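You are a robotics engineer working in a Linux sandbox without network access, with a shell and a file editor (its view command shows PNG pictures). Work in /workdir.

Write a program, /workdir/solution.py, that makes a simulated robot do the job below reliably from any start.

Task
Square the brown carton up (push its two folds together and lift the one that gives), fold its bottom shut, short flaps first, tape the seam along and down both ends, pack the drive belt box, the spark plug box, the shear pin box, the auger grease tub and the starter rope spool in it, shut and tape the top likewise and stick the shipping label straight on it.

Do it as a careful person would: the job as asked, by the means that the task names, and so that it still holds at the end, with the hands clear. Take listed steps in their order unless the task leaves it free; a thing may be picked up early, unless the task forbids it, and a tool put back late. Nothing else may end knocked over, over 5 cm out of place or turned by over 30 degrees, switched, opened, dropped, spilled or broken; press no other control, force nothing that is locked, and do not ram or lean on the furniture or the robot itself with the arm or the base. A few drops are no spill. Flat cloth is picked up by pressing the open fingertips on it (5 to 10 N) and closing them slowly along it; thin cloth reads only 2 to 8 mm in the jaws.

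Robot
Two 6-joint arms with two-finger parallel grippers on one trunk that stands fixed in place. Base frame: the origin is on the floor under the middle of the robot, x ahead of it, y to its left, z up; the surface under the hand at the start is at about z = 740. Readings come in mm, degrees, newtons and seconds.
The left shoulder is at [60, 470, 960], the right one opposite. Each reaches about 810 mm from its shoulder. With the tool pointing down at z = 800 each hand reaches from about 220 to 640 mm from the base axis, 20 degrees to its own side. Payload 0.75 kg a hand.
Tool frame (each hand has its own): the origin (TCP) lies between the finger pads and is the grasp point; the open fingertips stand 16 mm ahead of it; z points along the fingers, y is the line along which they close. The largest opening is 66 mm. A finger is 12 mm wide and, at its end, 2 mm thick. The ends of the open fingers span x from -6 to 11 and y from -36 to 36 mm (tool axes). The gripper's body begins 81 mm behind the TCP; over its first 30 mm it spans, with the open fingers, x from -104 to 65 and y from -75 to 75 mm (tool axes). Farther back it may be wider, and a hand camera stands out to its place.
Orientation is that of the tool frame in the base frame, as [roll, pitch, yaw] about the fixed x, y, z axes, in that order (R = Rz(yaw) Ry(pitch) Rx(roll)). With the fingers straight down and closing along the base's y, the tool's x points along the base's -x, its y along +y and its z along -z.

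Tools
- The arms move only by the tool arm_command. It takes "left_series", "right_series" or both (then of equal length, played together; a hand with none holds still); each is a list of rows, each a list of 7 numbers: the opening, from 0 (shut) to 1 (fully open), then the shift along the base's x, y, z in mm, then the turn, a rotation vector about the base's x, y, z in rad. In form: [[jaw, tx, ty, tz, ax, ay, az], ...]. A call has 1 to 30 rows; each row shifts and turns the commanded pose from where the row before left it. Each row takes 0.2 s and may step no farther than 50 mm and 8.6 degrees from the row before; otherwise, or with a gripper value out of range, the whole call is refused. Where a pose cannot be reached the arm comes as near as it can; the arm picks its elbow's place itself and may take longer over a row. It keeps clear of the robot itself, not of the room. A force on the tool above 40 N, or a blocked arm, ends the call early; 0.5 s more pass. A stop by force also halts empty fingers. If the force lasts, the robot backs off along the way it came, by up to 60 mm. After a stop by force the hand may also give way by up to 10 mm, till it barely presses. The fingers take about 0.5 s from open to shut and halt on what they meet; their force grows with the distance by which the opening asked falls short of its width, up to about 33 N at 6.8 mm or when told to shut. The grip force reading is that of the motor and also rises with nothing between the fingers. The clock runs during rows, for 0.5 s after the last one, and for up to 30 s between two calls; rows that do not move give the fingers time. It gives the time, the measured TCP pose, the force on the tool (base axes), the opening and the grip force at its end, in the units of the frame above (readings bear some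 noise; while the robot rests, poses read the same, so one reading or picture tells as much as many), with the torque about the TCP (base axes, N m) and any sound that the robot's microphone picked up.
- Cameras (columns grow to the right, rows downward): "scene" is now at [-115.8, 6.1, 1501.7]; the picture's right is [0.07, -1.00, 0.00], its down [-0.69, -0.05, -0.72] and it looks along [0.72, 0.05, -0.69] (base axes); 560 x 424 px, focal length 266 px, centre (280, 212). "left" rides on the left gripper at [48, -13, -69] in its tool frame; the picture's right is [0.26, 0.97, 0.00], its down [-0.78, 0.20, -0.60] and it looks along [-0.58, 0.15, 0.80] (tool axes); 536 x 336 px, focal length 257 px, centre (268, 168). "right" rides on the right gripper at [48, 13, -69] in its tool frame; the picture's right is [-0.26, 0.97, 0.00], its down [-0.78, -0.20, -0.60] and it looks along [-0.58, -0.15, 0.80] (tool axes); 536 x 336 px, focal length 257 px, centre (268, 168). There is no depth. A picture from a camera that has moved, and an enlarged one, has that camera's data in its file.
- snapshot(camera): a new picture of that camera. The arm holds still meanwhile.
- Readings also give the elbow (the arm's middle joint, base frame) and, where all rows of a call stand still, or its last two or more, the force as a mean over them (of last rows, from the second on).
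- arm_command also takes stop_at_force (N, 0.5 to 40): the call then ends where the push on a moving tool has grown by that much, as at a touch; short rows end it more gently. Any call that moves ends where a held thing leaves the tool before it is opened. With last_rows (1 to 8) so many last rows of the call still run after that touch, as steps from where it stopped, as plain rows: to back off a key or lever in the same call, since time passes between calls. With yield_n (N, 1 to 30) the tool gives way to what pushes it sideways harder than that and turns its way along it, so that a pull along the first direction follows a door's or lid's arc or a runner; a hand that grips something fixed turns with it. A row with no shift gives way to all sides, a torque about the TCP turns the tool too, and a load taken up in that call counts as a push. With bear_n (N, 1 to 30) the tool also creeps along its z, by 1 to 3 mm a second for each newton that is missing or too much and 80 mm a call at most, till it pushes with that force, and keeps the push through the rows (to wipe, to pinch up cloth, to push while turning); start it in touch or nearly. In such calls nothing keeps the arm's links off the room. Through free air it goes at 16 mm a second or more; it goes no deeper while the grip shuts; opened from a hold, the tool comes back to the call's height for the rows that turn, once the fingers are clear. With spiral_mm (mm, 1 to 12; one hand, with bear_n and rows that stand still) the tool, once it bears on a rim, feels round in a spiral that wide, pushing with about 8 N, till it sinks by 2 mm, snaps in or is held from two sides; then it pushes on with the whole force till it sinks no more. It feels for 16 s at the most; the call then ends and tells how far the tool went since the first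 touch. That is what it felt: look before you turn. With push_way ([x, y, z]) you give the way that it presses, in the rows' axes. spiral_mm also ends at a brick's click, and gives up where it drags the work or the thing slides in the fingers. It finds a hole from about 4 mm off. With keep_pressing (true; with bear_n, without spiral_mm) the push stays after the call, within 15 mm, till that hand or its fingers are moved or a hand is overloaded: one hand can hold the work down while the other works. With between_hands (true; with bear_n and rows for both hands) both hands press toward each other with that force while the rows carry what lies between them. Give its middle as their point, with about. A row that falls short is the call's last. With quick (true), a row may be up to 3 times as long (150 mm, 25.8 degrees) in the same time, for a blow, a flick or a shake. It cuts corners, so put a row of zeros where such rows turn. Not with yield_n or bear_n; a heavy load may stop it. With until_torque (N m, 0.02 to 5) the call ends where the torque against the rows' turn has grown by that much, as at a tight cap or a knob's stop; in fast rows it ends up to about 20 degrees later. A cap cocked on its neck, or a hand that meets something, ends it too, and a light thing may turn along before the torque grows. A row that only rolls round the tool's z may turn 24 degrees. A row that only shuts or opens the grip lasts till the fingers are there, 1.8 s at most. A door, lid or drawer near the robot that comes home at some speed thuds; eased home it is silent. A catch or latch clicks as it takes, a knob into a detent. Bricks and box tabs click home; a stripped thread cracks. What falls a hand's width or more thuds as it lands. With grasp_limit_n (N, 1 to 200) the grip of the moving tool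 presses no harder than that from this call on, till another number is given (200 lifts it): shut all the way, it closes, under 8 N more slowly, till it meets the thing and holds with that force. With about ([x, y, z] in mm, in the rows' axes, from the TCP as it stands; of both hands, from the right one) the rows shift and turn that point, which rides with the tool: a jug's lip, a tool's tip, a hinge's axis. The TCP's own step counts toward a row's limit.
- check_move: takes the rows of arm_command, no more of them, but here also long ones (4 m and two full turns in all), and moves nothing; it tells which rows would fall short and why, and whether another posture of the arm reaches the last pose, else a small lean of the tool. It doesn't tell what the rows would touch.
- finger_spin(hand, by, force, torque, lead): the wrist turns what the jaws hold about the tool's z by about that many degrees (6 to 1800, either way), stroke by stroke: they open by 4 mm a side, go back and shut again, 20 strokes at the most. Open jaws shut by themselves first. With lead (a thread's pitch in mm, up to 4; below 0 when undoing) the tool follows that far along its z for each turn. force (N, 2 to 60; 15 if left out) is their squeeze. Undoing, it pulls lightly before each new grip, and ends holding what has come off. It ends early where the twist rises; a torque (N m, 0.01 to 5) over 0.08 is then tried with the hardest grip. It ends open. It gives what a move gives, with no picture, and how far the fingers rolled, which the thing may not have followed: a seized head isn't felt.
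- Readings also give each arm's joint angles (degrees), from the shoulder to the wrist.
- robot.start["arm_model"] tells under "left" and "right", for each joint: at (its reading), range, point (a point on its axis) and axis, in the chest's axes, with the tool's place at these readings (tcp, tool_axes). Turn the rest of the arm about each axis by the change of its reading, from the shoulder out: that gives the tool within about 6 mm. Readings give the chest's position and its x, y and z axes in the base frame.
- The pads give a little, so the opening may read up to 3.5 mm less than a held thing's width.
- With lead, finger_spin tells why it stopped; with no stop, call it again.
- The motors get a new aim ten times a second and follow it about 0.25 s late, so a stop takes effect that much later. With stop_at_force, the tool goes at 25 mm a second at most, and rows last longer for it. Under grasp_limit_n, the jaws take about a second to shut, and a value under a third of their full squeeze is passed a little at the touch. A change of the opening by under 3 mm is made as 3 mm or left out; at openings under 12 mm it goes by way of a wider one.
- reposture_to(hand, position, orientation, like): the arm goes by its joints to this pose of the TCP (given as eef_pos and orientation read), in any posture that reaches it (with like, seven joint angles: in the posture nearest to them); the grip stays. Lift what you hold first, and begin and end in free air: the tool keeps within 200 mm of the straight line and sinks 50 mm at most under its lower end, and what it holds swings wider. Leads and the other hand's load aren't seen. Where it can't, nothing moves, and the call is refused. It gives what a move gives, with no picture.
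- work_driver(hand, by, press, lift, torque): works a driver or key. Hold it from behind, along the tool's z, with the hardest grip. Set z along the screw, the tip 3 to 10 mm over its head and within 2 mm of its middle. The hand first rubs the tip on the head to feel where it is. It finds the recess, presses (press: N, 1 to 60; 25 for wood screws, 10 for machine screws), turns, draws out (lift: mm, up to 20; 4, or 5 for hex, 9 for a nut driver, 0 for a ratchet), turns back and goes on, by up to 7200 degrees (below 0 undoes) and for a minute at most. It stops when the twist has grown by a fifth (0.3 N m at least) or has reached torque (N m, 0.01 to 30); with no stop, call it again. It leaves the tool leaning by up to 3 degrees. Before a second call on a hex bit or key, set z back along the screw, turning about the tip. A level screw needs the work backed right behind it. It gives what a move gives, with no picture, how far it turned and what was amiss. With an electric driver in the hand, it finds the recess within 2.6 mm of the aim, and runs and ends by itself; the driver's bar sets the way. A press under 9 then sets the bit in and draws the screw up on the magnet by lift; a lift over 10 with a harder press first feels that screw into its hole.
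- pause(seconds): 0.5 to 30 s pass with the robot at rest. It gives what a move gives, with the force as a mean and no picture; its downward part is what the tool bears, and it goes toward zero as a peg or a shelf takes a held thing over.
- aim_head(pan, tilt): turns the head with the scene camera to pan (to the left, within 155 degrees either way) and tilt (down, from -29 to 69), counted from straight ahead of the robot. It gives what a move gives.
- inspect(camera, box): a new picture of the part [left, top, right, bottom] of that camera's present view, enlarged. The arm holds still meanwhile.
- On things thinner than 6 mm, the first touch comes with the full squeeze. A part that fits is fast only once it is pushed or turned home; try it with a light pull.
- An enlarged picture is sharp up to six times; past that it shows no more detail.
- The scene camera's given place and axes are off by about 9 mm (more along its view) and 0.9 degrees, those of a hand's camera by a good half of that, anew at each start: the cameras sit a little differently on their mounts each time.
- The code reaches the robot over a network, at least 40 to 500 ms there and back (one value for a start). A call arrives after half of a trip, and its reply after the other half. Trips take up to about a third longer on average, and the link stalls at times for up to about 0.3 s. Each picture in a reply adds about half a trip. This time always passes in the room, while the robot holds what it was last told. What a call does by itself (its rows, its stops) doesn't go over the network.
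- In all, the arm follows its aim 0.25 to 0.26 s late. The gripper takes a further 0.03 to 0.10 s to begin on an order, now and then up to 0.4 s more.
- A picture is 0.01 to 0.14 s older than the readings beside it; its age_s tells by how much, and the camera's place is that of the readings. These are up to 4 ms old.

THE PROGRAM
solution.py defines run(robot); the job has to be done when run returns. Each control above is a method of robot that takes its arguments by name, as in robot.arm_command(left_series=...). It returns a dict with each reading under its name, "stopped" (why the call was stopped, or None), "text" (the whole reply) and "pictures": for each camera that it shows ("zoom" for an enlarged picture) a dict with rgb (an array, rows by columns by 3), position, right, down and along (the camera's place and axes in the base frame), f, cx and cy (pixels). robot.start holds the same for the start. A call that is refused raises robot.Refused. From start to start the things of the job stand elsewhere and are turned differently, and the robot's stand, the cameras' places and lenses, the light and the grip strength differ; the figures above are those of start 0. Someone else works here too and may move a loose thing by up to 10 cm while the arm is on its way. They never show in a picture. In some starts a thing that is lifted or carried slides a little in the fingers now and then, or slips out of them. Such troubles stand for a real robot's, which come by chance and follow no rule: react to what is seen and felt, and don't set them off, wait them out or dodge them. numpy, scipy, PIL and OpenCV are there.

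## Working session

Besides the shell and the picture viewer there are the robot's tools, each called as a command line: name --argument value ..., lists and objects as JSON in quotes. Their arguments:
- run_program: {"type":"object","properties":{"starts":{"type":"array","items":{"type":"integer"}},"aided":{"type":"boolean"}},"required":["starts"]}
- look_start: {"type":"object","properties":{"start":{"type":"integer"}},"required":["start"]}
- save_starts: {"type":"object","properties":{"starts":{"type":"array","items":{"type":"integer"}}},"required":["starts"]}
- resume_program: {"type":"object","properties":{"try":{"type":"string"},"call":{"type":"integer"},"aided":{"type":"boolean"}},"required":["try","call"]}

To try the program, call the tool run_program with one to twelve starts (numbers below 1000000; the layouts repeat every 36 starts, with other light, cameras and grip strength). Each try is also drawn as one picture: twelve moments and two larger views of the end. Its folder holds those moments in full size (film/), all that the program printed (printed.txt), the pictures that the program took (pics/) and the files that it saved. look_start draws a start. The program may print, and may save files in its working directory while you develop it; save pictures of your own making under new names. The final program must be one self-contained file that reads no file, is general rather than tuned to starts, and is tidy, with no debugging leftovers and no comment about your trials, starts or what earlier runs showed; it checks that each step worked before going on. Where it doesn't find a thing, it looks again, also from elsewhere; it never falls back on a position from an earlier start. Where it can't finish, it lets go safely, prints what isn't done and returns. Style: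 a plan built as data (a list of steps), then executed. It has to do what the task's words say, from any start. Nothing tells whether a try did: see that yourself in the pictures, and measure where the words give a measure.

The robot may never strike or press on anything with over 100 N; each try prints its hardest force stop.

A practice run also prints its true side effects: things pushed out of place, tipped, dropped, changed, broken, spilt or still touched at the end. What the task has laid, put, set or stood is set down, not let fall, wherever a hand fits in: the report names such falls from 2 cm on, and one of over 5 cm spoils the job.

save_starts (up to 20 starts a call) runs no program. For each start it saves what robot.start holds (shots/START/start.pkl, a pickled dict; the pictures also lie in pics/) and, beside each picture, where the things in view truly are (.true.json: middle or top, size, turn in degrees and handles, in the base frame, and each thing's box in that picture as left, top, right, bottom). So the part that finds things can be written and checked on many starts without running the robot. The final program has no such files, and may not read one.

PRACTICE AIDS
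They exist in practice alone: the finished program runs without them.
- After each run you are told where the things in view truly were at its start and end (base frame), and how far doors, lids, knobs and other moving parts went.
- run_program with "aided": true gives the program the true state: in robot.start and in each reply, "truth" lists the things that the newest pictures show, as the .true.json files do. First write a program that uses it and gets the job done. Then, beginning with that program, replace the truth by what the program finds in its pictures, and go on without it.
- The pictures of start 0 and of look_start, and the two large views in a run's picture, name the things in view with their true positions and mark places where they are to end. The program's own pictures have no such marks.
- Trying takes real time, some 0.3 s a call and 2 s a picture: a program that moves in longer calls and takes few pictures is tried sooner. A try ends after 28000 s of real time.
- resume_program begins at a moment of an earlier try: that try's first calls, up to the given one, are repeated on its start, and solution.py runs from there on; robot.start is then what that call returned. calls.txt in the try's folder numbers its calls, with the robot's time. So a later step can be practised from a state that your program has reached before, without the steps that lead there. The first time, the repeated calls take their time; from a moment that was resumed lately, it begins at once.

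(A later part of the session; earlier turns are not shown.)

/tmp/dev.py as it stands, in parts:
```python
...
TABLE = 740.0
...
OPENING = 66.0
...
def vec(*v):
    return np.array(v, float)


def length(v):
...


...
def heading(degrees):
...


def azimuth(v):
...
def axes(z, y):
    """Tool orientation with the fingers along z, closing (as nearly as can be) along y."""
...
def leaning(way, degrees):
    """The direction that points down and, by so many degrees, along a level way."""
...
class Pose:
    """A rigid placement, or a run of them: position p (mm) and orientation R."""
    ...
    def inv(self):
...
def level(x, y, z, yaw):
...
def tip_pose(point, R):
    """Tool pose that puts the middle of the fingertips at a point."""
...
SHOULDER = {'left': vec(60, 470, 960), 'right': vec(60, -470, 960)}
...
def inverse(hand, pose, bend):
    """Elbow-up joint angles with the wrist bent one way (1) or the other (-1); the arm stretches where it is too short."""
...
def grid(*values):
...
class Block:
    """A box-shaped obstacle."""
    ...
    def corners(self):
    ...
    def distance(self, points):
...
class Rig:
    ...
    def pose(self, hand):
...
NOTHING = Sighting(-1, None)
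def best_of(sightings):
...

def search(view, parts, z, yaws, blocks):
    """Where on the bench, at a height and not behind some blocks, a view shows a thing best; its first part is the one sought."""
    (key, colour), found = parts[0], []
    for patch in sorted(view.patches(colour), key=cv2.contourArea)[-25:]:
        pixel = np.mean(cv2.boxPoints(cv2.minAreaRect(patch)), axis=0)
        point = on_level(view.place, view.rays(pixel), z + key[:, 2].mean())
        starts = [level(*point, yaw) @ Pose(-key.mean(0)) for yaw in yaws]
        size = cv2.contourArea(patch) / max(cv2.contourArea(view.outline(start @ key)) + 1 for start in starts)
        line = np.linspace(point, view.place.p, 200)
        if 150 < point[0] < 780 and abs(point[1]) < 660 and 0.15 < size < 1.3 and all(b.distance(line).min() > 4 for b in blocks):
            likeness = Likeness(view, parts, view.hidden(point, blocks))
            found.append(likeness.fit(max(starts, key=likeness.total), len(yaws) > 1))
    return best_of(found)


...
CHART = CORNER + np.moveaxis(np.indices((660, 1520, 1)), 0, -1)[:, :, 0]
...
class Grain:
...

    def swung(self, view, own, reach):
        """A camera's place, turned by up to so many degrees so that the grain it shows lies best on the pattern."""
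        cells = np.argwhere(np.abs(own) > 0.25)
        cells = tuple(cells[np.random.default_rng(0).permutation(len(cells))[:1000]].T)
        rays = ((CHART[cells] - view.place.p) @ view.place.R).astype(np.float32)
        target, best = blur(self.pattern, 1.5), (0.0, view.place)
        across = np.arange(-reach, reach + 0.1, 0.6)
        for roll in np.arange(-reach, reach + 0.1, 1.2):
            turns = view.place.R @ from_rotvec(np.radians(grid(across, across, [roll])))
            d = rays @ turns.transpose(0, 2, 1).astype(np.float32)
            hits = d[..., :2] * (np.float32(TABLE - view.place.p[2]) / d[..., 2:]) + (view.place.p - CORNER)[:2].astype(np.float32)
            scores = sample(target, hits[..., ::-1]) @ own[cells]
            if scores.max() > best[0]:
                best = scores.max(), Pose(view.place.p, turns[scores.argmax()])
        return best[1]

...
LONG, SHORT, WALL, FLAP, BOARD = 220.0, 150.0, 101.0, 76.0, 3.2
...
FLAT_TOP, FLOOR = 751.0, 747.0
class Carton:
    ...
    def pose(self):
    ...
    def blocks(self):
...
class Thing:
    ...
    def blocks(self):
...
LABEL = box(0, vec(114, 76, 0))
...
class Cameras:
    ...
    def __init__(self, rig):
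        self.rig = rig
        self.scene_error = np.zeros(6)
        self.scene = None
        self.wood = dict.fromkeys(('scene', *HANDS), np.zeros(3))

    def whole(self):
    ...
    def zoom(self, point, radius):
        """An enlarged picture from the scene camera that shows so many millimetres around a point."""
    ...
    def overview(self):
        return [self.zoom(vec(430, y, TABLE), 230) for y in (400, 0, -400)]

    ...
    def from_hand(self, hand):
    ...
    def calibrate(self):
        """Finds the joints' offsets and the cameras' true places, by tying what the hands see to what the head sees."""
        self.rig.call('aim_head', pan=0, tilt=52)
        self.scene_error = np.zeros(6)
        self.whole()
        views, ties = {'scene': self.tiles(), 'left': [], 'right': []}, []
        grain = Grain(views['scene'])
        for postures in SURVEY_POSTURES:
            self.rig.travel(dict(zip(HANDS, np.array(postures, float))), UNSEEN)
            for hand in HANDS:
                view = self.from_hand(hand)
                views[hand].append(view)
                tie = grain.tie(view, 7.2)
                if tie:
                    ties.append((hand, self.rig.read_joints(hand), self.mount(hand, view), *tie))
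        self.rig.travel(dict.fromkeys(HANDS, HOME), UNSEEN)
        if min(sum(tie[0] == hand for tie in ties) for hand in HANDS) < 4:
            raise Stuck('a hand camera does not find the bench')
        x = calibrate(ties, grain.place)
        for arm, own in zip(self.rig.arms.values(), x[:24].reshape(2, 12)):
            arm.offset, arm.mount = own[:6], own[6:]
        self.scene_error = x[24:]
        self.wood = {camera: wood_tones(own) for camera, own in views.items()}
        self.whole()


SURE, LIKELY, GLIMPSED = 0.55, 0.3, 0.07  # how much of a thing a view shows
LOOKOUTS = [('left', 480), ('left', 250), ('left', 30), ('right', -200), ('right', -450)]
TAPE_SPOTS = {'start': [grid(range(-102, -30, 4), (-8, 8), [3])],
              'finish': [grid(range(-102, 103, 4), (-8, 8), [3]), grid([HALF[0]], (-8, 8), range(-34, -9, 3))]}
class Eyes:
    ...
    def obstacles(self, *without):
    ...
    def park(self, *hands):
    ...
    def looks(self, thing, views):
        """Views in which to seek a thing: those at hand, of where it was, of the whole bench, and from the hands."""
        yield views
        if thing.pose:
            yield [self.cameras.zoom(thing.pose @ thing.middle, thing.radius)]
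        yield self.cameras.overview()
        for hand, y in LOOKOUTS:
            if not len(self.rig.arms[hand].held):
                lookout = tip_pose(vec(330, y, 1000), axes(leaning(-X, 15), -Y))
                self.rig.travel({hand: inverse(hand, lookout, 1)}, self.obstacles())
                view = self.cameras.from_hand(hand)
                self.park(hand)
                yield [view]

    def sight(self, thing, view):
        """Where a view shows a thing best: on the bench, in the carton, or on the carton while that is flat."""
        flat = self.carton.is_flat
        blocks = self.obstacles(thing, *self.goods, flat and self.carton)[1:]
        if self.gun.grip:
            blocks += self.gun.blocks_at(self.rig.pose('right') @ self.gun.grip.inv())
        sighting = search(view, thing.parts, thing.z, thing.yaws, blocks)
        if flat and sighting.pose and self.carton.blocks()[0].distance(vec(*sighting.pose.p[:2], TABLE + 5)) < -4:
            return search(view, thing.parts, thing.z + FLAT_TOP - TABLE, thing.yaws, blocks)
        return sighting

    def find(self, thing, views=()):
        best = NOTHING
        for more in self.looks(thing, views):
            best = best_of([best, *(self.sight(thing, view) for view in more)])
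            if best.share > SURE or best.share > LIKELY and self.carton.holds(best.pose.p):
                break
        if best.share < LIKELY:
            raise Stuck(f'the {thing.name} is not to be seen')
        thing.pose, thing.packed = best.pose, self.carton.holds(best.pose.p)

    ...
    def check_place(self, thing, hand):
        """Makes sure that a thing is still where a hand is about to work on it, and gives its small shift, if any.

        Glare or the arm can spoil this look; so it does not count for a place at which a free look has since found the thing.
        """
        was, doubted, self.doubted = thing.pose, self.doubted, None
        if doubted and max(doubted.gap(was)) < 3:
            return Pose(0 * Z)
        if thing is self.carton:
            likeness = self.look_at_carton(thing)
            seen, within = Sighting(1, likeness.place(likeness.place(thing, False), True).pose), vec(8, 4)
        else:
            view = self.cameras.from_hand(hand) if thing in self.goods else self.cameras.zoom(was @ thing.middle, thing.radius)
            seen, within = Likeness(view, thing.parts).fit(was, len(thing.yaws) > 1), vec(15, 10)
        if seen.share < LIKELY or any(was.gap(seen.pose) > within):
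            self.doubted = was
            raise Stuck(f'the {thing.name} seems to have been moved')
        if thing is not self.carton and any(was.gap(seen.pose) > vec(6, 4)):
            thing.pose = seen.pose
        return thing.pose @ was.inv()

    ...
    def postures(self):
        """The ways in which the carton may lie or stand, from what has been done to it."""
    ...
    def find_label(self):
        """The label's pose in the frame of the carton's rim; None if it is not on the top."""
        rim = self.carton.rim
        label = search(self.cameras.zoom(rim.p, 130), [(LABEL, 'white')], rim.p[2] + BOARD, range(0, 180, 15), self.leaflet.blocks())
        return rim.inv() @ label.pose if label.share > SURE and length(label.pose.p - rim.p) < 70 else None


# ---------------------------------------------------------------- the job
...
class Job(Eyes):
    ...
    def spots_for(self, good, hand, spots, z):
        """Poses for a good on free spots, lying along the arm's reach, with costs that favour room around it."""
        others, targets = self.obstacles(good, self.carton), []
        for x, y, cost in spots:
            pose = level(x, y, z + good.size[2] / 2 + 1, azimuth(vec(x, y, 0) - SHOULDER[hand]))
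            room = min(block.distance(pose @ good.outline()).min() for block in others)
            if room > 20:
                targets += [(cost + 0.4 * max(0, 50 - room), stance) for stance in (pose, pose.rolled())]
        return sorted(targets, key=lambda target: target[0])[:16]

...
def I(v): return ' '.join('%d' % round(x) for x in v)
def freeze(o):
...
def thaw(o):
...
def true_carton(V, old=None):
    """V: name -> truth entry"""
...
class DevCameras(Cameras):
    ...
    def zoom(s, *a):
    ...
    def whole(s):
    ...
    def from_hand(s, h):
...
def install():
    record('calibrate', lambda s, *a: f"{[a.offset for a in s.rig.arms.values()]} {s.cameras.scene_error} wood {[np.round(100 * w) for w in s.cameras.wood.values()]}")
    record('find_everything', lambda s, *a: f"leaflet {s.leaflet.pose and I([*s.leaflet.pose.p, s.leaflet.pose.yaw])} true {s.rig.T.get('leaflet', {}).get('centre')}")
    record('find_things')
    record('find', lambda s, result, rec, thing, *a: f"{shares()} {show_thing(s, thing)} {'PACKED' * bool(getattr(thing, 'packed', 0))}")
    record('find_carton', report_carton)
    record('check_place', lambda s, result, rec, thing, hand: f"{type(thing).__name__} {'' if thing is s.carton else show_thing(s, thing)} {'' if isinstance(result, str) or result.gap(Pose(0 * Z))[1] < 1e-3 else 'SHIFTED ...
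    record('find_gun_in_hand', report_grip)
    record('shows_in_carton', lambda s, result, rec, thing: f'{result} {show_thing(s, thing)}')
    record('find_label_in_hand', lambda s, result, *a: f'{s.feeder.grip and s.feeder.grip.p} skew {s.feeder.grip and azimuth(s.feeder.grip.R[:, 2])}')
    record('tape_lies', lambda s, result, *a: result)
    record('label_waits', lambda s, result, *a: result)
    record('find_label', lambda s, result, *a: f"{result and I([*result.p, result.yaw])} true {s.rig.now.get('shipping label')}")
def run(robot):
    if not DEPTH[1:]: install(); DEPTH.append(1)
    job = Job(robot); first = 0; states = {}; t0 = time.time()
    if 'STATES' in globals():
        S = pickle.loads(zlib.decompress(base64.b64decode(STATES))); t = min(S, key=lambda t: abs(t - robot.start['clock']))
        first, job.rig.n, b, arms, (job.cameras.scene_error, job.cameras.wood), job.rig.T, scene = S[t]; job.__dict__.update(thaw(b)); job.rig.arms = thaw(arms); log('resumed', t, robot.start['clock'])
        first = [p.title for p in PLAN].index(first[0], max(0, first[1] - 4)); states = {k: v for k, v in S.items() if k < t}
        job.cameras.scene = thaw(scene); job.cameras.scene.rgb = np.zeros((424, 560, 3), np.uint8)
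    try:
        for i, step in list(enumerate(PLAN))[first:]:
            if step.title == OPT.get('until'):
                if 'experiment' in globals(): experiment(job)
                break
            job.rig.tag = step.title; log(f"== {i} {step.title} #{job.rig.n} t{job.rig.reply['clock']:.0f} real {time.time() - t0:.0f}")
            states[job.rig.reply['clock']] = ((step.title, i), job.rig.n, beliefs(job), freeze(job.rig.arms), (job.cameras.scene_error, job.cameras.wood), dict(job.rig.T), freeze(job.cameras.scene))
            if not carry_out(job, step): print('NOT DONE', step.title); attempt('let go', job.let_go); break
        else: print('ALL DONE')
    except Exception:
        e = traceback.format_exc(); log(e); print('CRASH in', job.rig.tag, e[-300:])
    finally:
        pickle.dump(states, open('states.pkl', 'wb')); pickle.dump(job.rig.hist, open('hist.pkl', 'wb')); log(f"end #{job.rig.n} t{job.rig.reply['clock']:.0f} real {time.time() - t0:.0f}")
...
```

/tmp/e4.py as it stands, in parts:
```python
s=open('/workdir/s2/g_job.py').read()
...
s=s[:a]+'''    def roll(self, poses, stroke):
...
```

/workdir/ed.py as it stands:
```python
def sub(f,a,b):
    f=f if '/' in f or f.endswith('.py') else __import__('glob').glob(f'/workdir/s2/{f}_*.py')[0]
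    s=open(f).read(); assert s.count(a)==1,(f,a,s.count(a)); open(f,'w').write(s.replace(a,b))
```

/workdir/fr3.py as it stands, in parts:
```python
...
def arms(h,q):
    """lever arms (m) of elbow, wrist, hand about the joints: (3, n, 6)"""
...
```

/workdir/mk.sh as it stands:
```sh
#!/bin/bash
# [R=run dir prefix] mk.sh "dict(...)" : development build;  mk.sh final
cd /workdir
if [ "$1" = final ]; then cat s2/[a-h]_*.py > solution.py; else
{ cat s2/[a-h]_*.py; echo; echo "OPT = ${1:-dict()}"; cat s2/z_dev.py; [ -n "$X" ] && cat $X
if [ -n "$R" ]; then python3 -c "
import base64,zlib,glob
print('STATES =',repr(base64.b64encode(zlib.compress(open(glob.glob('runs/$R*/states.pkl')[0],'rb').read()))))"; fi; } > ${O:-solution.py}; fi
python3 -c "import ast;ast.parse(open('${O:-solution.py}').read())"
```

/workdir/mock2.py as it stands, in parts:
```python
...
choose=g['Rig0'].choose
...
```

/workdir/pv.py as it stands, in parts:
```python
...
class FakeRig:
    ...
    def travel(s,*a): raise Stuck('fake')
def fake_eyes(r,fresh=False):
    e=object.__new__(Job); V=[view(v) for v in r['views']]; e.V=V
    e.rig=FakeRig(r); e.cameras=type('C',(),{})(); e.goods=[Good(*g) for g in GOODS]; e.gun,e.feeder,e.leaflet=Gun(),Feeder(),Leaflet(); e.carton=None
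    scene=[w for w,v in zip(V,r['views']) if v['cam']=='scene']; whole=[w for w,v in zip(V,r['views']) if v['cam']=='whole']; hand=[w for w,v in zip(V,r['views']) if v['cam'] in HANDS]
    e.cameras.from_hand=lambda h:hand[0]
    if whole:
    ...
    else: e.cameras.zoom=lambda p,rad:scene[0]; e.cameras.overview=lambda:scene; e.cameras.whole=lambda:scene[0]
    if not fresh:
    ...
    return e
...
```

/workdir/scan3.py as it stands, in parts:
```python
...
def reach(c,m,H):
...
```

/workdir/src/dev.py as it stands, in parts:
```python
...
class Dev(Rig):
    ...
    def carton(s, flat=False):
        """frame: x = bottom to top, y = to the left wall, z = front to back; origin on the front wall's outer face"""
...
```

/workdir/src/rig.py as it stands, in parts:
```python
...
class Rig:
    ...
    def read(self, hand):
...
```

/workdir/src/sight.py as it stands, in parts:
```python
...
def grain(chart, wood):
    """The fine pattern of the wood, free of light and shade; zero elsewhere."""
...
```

View /tmp/b.png

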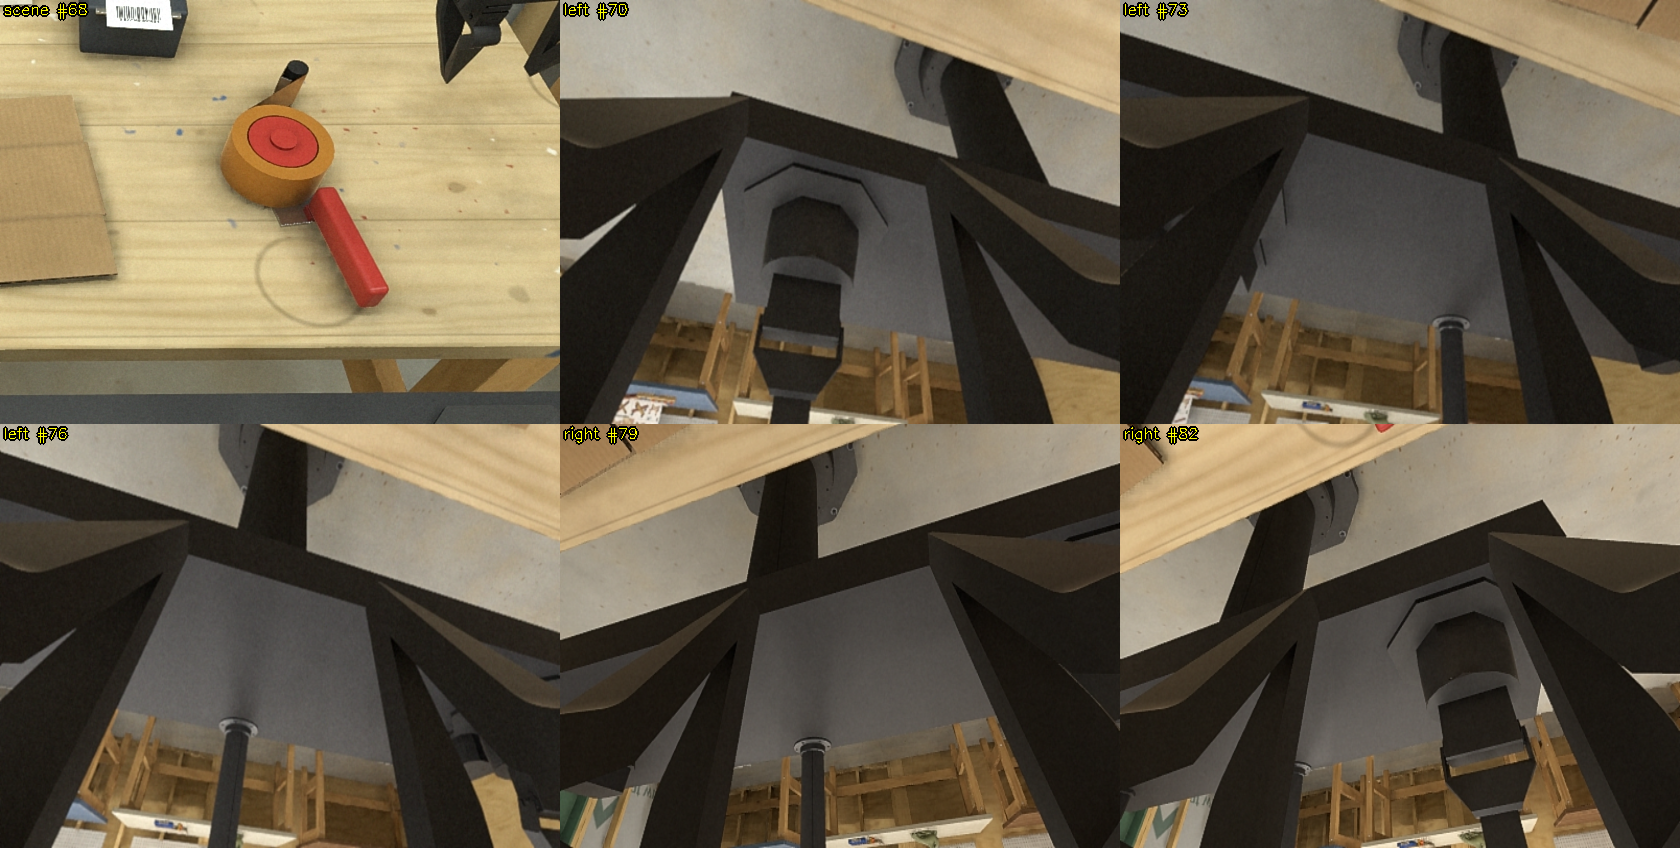

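View /tmp/a.png

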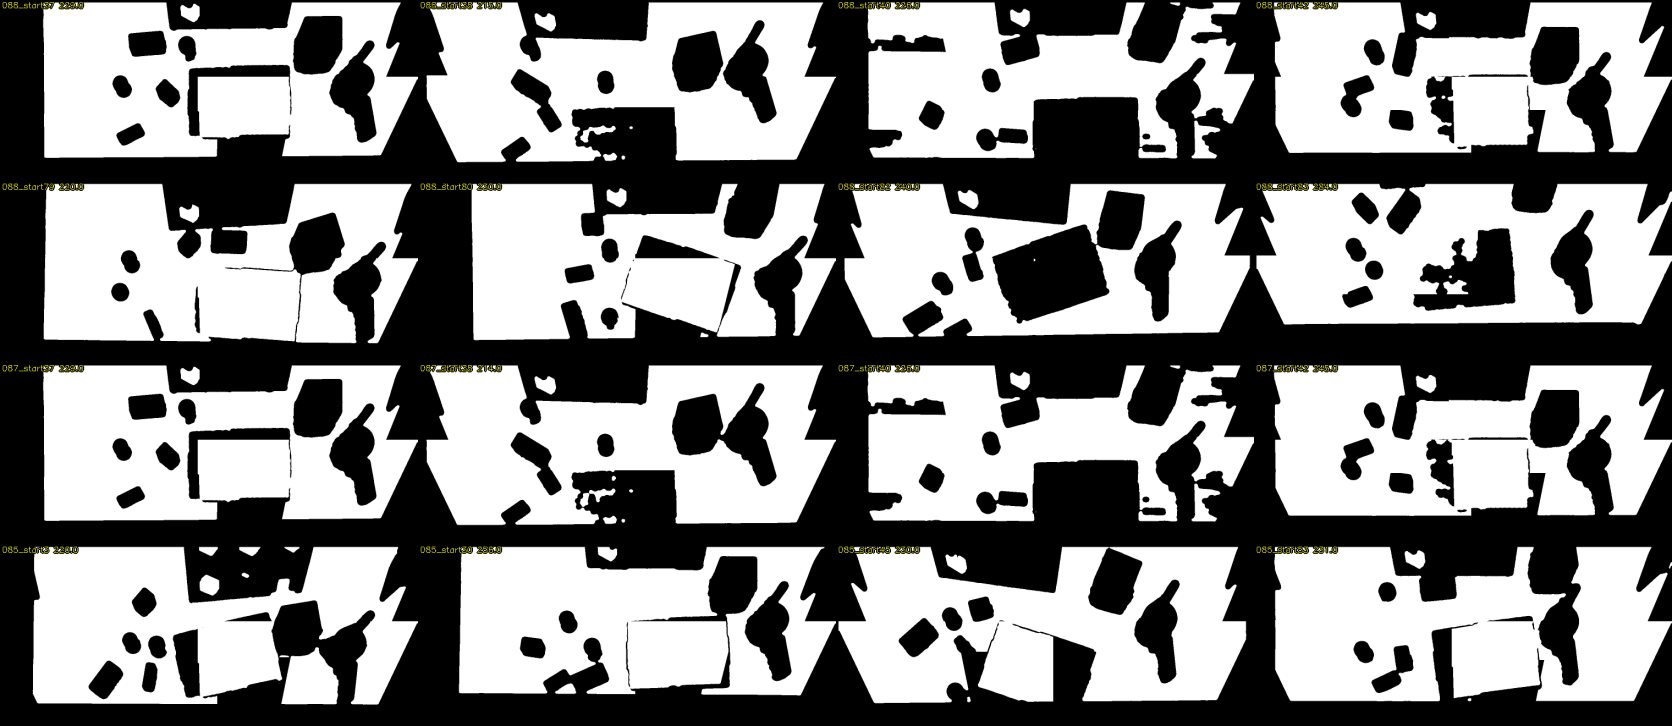

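```bash
cd /workdir; cat > /tmp/e.py <<'EOF'
from ed import sub
sub('c','''def search(view, parts, z, yaws, blocks):
''','''def search(view, parts, z, yaws, bench, blocks):
''')
sub('c','''        if 150 < point[0] < 780 and abs(point[1]) < 660 and 0.15''','''        if bench.distance(point) < 20 and 0.15''')
sub('c','''    def swung(self''','''    def bench(self):
        """The room above the bench, as far as its wood is seen to reach."""
        middle, size, yaw = cv2.minAreaRect(np.float32(CHART[self.bare][:, :2]))
        return Block(level(*middle, TABLE, yaw), (*size, 600))

    def swung(self''')
sub('e','''        self.scene = None
''','''        self.scene, self.bench = None, None
''')
sub('e','''        self.scene_error = x[24:]
''','''        self.scene_error, self.bench = x[24:], grain.bench()
''')
sub('e',"self.zoom(vec(430, y, TABLE), 230)","self.zoom(vec(450, y, TABLE), 245)")
sub('f','''LOOKOUTS = [('left', 480), ('left', 250), ('left', 30), ('right', -200), ('right', -450)]
''','''LOOKOUTS = grid((270, 540), (400, 130, -130, -400), [TABLE])
''')
sub('f','''        if thing.pose:
            yield [self.cameras.zoom(thing.pose @ thing.middle, thing.radius)]
        yield self.cameras.overview()
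        for hand, y in LOOKOUTS:
            if not len(self.rig.arms[hand].held):
                lookout = tip_pose(vec(330, y, 1000), axes(leaning(-X, 15), -Y))
                self.rig.travel({hand: inverse(hand, lookout, 1)}, self.obstacles())
                view = self.cameras.from_hand(hand)
                self.park(hand)
                yield [view]
''','''        if thing.pose:
            yield [self.close_look(thing, thing.pose)]
        yield self.cameras.overview()
        for spot in LOOKOUTS:
            yield self.look_from_above(spot)

    def close_look(self, thing, pose):
        return self.cameras.zoom(pose @ thing.middle, thing.radius)

    def look_from_above(self, spot):
        """The view of a spot from a free hand, if one can get there."""
        def options(hand):
            outward = azimuth(spot - SHOULDER[hand])
            return [(0.3 * lean + 0.05 * abs(roll), [Pose(spot, R) @ Pose(vec(50, 0, -290))])
                    for lean in (0, 15, 30) for roll in range(-135, 136, 45)
                    for R in [axes(leaning(heading(outward), lean), heading(outward + 90 + roll))]]

        free = [hand for hand, arm in self.rig.arms.items() if not len(arm.held)]
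        try:
            choice = self.rig.choose([{hand: options(hand)} for hand in free], self.obstacles(), [], dict.fromkeys(free, OPENING), 30)
        except Stuck:
            return []
        (hand, way), = choice.items()
        self.rig.travel({hand: way.postures[0]}, self.obstacles(), {hand: OPENING})
        view = self.cameras.from_hand(hand)
        self.park(hand)
        return [view]
''')
sub('f',"thing.z, thing.yaws, blocks)","thing.z, thing.yaws, self.cameras.bench, blocks)")
sub('f',"thing.z + FLAT_TOP - TABLE, thing.yaws, blocks)","thing.z + FLAT_TOP - TABLE, thing.yaws, self.cameras.bench, blocks)")
sub('f','''            best = best_of([best, *(self.sight(thing, view) for view in more)])
''','''            seen = best_of(self.sight(thing, view) for view in more)
            closer = self.sight(thing, self.close_look(thing, seen.pose)) if GLIMPSED < seen.share <= SURE else NOTHING
            best = best_of([best, seen, closer])
''')
sub('f',"self.cameras.zoom(was @ thing.middle, thing.radius)","self.close_look(thing, was)")
sub('f','''        rim = self.carton.rim
        label = search(self.cameras.zoom(rim.p, 130), [(LABEL, 'white')], rim.p[2] + BOARD, range(0, 180, 15), self.leaflet.blocks())
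        return rim.inv() @ label.pose if label.share > SURE and length(label.pose.p - rim.p) < 70 else None
''','''        rim = self.carton.rim
        view, top = self.cameras.zoom(rim.p, 130), Block(rim, (100, 60, 20))
        label = search(view, [(LABEL, 'white')], rim.p[2] + BOARD, range(0, 180, 15), top, self.leaflet.blocks())
        return rim.inv() @ label.pose if label.share > SURE else None
''')
sub('c','''def search(view, parts, z, yaws, bench, blocks):
    """Where on the bench, at a height and not behind some blocks,''','''def search(view, parts, z, yaws, region, blocks):
    """Where in a region, at a height and not behind some blocks,''')
sub('c',"if bench.distance(point) < 20","if region.distance(point) < 20")
sub('g',"            if room > 20:\n","            if room > 20 and self.cameras.bench.distance(pose.p) < -15:\n")
sub('z',"(job.cameras.scene_error, job.cameras.wood), job.rig.T, scene = S[t];","(job.cameras.scene_error, job.cameras.wood, bench), job.rig.T, scene = S[t]; job.cameras.bench = thaw(bench);")
sub('z',"(job.cameras.scene_error, job.cameras.wood), dict(job.rig.T)","(job.cameras.scene_error, job.cameras.wood, freeze(job.cameras.bench)), dict(job.rig.T)")
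sub('z',"""{s.cameras.scene_error} wood""","""{s.cameras.scene_error} bench {I(s.cameras.bench.corners().min(0)[:2])} {I(s.cameras.bench.corners().max(0)[:2])} wood""")
EOF
python3 /tmp/e.py; sed -i "s/e.cameras=type('C',(),{})();/e.cameras=type('C',(),{})(); e.cameras.bench=Block(Pose([510,0,TABLE]),(560,1320,600));/" pv.py; cat mock2.py | sed -n 1,140p
```

```text
"""kinematic dry run: python3 mock2.py starts..."""
import sys,pickle,os,time,subprocess
import numpy as np
from lay import layout
os.environ['O']='/tmp/mock_%d.py'%os.getpid(); subprocess.run(['./mk.sh',os.environ.get('OPT','dict()')]); src=open(os.environ['O']).read()
g={'MOCK':True,'__name__':'sol'}; exec(compile(src,os.environ['O'],'exec'),g); globals().update({k:v for k,v in g.items() if k[0]!='_' and k not in('print','time')})
g['COMPLIANCE'][:]=0; g['FRICTION'][:]=0; g['SAG'][:]=0; g['FRICTION_GROWTH'][:]=0
g['PLAN'][:]=[p._replace(tries=p.tries if p.tries>5 else 2 if p.tries==5 else 1) for p in g['PLAN']]
import warnings; warnings.simplefilter('ignore')
def cal(s):
    for q in SURVEY_POSTURES: s.rig.travel(dict(zip(HANDS,np.array(q,float))),UNSEEN)
    s.rig.travel(dict.fromkeys(HANDS,HOME),UNSEEN); s.whole()
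g['Cameras0'].calibrate=cal
def m_everything(s):
    T=s.rig.T
    for t in (s.gun,s.feeder,*s.goods): t.pose=true_pose(s,t)
    C=true_carton(T); s.carton=Carton.lying(C.middle,C.rim.yaw); t=T['leaflet']; s.leaflet.pose=level(*t['centre'][:2],TABLE,t['yaw']+90)@Pose(-90*X)
    if os.environ.get('LOOK'): list(s.looks(s.gun,[]))
def m_find(s,t,views=()):
    t.packed=s.carton.holds(t.pose.p)
    if os.environ.get('LOOK') and t is s.goods[4] and s.carton.stands: list(s.looks(t,[]))
for n,f in dict(find_everything=m_everything,find=m_find,find_things=lambda s:0,check_place=lambda s,*a:Pose(0*Z),find_carton=lambda s:0,find_gun_in_hand=lambda s:0,tape_lies=lambda s,p:True,
    label_waits=lambda s,h:False,find_label=lambda s:LABEL_PLACES[0],find_label_in_hand=lambda s:NOTHING,shows_in_carton=lambda s,x:True).items():
    old=getattr(Job,n); f.__name__=n; setattr(Job,n,f); PLAN[:]=[p._replace(do=f) if p.do is old else p for p in PLAN]
g['install']=lambda:0
def full_layout(k):
    T=layout(k); rng=np.random.default_rng(k)
    if os.path.exists(f'/workdir/truth/{k}.pkl'): return {'leaflet':dict(name='leaflet',centre=[[810,25],[800,-56],[755,132],[705,-132],[795,-60],[760,-44]][k]+[873],yaw=-90),**pickle.load(open(f'/workdir/truth/{k}.pkl','rb'))}
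    t=T['brown carton inside']; y=np.radians(t['yaw']); c=vec(t['top'][0]-45*np.sin(y),t['top'][1]+45*np.cos(y),0)
    C=Carton.lying(c-75*heading(t['yaw']+180),t['yaw']+180)
    T={n:t for n,t in T.items() if 'carton' not in n}
    T['brown carton left wall']=dict(name='brown carton left wall',centre=C.wall(0)@(-50.5*Z),now=2)
    for s,n in enumerate(SIDE_NAMES):
        F=C.flap(s,0); T[f'brown carton {n} bottom flap']=dict(name=f'brown carton {n} bottom flap',now=0,pivot=F.p,centre=F@(38*Z),axis=F.R[:,0])
    if 'red tape gun' not in T:
        L=vec(*T['shipping label']['centre']); y=min(-430,L[1]-150) if L[0]<620 else -440
        T['red tape gun']=dict(name='red tape gun',centre=[375,y,769],yaw=rng.uniform(-6,10),handles=[[0,0,0]])
    T.setdefault('leaflet',dict(name='leaflet',centre=[765,30,873],yaw=-90))
    for n,size,*_ in GOODS: T.setdefault(n,dict(name=n,centre=[300,540,740+size[2]/2],yaw=0,tilt=0))
    return T
class Robot:
    class Refused(Exception): pass
    def __init__(s,k):
        s.start=pickle.load(open(f'/workdir/shots/{k}/start.pkl','rb')); s.T=list(full_layout(k).values())
        s.q={h:np.delete(s.start[h+'_joint angles'],2) for h in HANDS}; s.w={h:66 for h in HANDS}; s.t=0
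        s.pics=s.start['pictures']; s.start.update(s.reply())
    def reply(s,**k):
        r=dict(clock=s.t,text='',stopped=None,truth=s.T,pictures={},heard='rip')
        f=sys._getframe(); want=0
        while f:
            n=f.f_code.co_name
            if n in('transfer','set_down'): want=f.f_locals['good'].size[1]-2
            if n=='take_gun': want=20
            if n=='stand_up': want=2
            f=f.f_back
        for h in HANDS:
            P=forward(h,s.q[h])
            r.update({h+'_eef_pos':list(P.p),h+'_orientation':list(Rotation.from_matrix(P.R).as_euler('xyz',degrees=True)),h+'_joint angles':list(np.insert(s.q[h],2,0)),h+'_contact_force':[0,0,0],h+'_width':max(want,s.w[h]),h+'_finger_force':0})
        r.update(k); return r
    def arm_command(s,**k):
        hs=[h for h in HANDS if h+'_series' in k]; n=len(k[hs[0]+'_series']); assert 0<n<=30
        for h in hs:
            P=forward(h,s.q[h])
            for r in k[h+'_series']:
                assert np.linalg.norm(r[1:4])<=50 and np.linalg.norm(r[4:])<=.1501
                P=Pose(P.p+r[1:4],from_rotvec(r[4:])@P.R); s.q[h]=s.q[h]+wrap(inverse(h,P,np.sign(s.q[h][4]))-s.q[h]); s.w[h]=66*r[0]
        s.t+=.8+.2*n; return s.reply()
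    def reposture_to(s,hand,position,orientation,like):
        s.q[hand]=np.delete(like,2); s.t+=3; return s.reply()
    def pause(s,seconds): s.t+=seconds; return s.reply()
    def snapshot(s,camera): return s.reply(pictures={camera:s.pics[camera]})
    def inspect(s,camera,box): return s.reply(pictures={'zoom':s.pics[camera]})
    def aim_head(s,**k): return s.reply()
def why(rig,hand,options,blocks,touched=(),opening=66):
    best=None
    for cost,path in options:
        for bend in (1,-1):
            track=follow(hand,subdivide({hand:path},30,12)[hand],bend); f,b=rig.balls(hand,track,opening)
            sl=np.minimum(track-JOINT_LOW,JOINT_HIGH-track); i,j=np.unravel_index(sl.argmin(),sl.shape)
            parts={f'q{j}@{i}/{len(track)}':sl.min()-1,'sing':(bend*track[:,4]).min()-12,'fing':clearance(f,blocks).min(),'bench':clearance(b,[BENCH]).min(),'body':clearance(b,blocks).min(),'touched':clearance(b,list(touched)).min(),'shoulder':clearance(b[:,:-8],[SHOULDERS[hand]]).min()}
            k=min(parts,key=parts.get)
            if k in('fing','body','touched') and (best is None or parts[k]>best[0]):
                bl=list(touched) if k=='touched' else blocks; B=f if k=='fing' else b
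                D=np.array([x.distance(B[...,:3])-B[...,3] for x in bl]); a,i,j=np.unravel_index(D.argmin(),D.shape)
                parts[k+f' block[{I(bl[a].pose.p)}] step {i}/{len(track)} ball {j}/{B.shape[1]} [{I(B[i,j])}]']=parts.pop(k); k=min(parts,key=parts.get)
            if best is None or parts[k]>best[0]: best=round(float(parts[k]),1),k,cost,bend
    return best
choose=g['Rig0'].choose
def noted(s,*a,**k):
    try: c=choose(s,*a,**k)
    except Stuck:
        log('   why',sorted([[why(s,h,o,a[1],a[2],a[3][h])[:2] for h,o in v.items()] for v in a[0]],key=lambda r:-min(r)[0])[:3])
        raise
    log('   choice',{h:(round(w.margin),round(w.score),I(w.postures[0])) for h,w in c.items()}); return c
g['Rig0'].choose=noted
if __name__=='__main__':
  for k in sys.argv[1:]:
    os.chdir('/workdir'); r=Robot(int(k)); os.makedirs(f'/tmp/mock/{k}',exist_ok=True); os.chdir(f'/tmp/mock/{k}'); open('log.txt','w').close(); t=time.time()
    print('--',k,flush=True); g['run'](r); print('   sim',round(r.t),'real',round(time.time()-t),flush=True)
```

```bash
cd /workdir; python3 - <<'EOF'
s=open('mock2.py').read()
s=s.replace("UNSEEN); s.whole()\n","UNSEEN); s.whole()\n    c=s.rig.robot.T; c=true_carton({t['name']:t for t in c}).middle; x0=max(215,c[0]-175); y1=min(750,c[1]+752); s.bench=Block(Pose([(x0+800)/2,(y1-750)/2,TABLE]),(800-x0,y1+750,600))\n")
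open('mock2.py','w').write(s)
EOF
cat mockall.sh; LOOK=1 python3 mock2.py 11 8; grep -B1 -A1 "why" /tmp/mock/11/log.txt | cut -c1-250 | head -30; grep "choice" /tmp/mock/11/log.txt | head -8
```

```text
#!/bin/bash
cd /workdir; (python3 mock2.py $(seq 0 17) > /tmp/m1.txt 2>&1 &  python3 mock2.py $(seq 18 35) > /tmp/m2.txt 2>&1; wait); cat /tmp/m1.txt /tmp/m2.txt | tr '\n' ' ' | sed 's/-- /\n/g' > /tmp/m.txt
grep -v "^[0-9]* ALL DONE" /tmp/m.txt | cut -c1-250; echo; echo done: $(grep -c "ALL DONE" /tmp/m.txt) label slides: $(grep -l "reach to label it" /tmp/mock/*/log.txt | xargs -I{} sh -c "grep -A1 'reach to label it' {} | tail -1" | grep -vc '^==')
-- 11
ALL DONE
   sim 1127 real 18
-- 8
ALL DONE
   sim 1154 real 16
   choice {'left': (30, -30, '18 -36 128 0 89 0')}
   choice {'left': (30, -30, '58 -2 98 0 84 0')}
   choice {'right': (30, -30, '58 -2 98 0 84 0')}
   choice {'right': (30, -30, '18 -36 128 0 89 0')}
   choice {'left': (30, -30, '8 15 76 0 89 0')}
   choice {'left': (30, -25, '35 11 87 0 67 0')}
   choice {'right': (30, -25, '35 11 87 0 67 0')}
   choice {'right': (30, -30, '8 15 76 0 89 0')}
```

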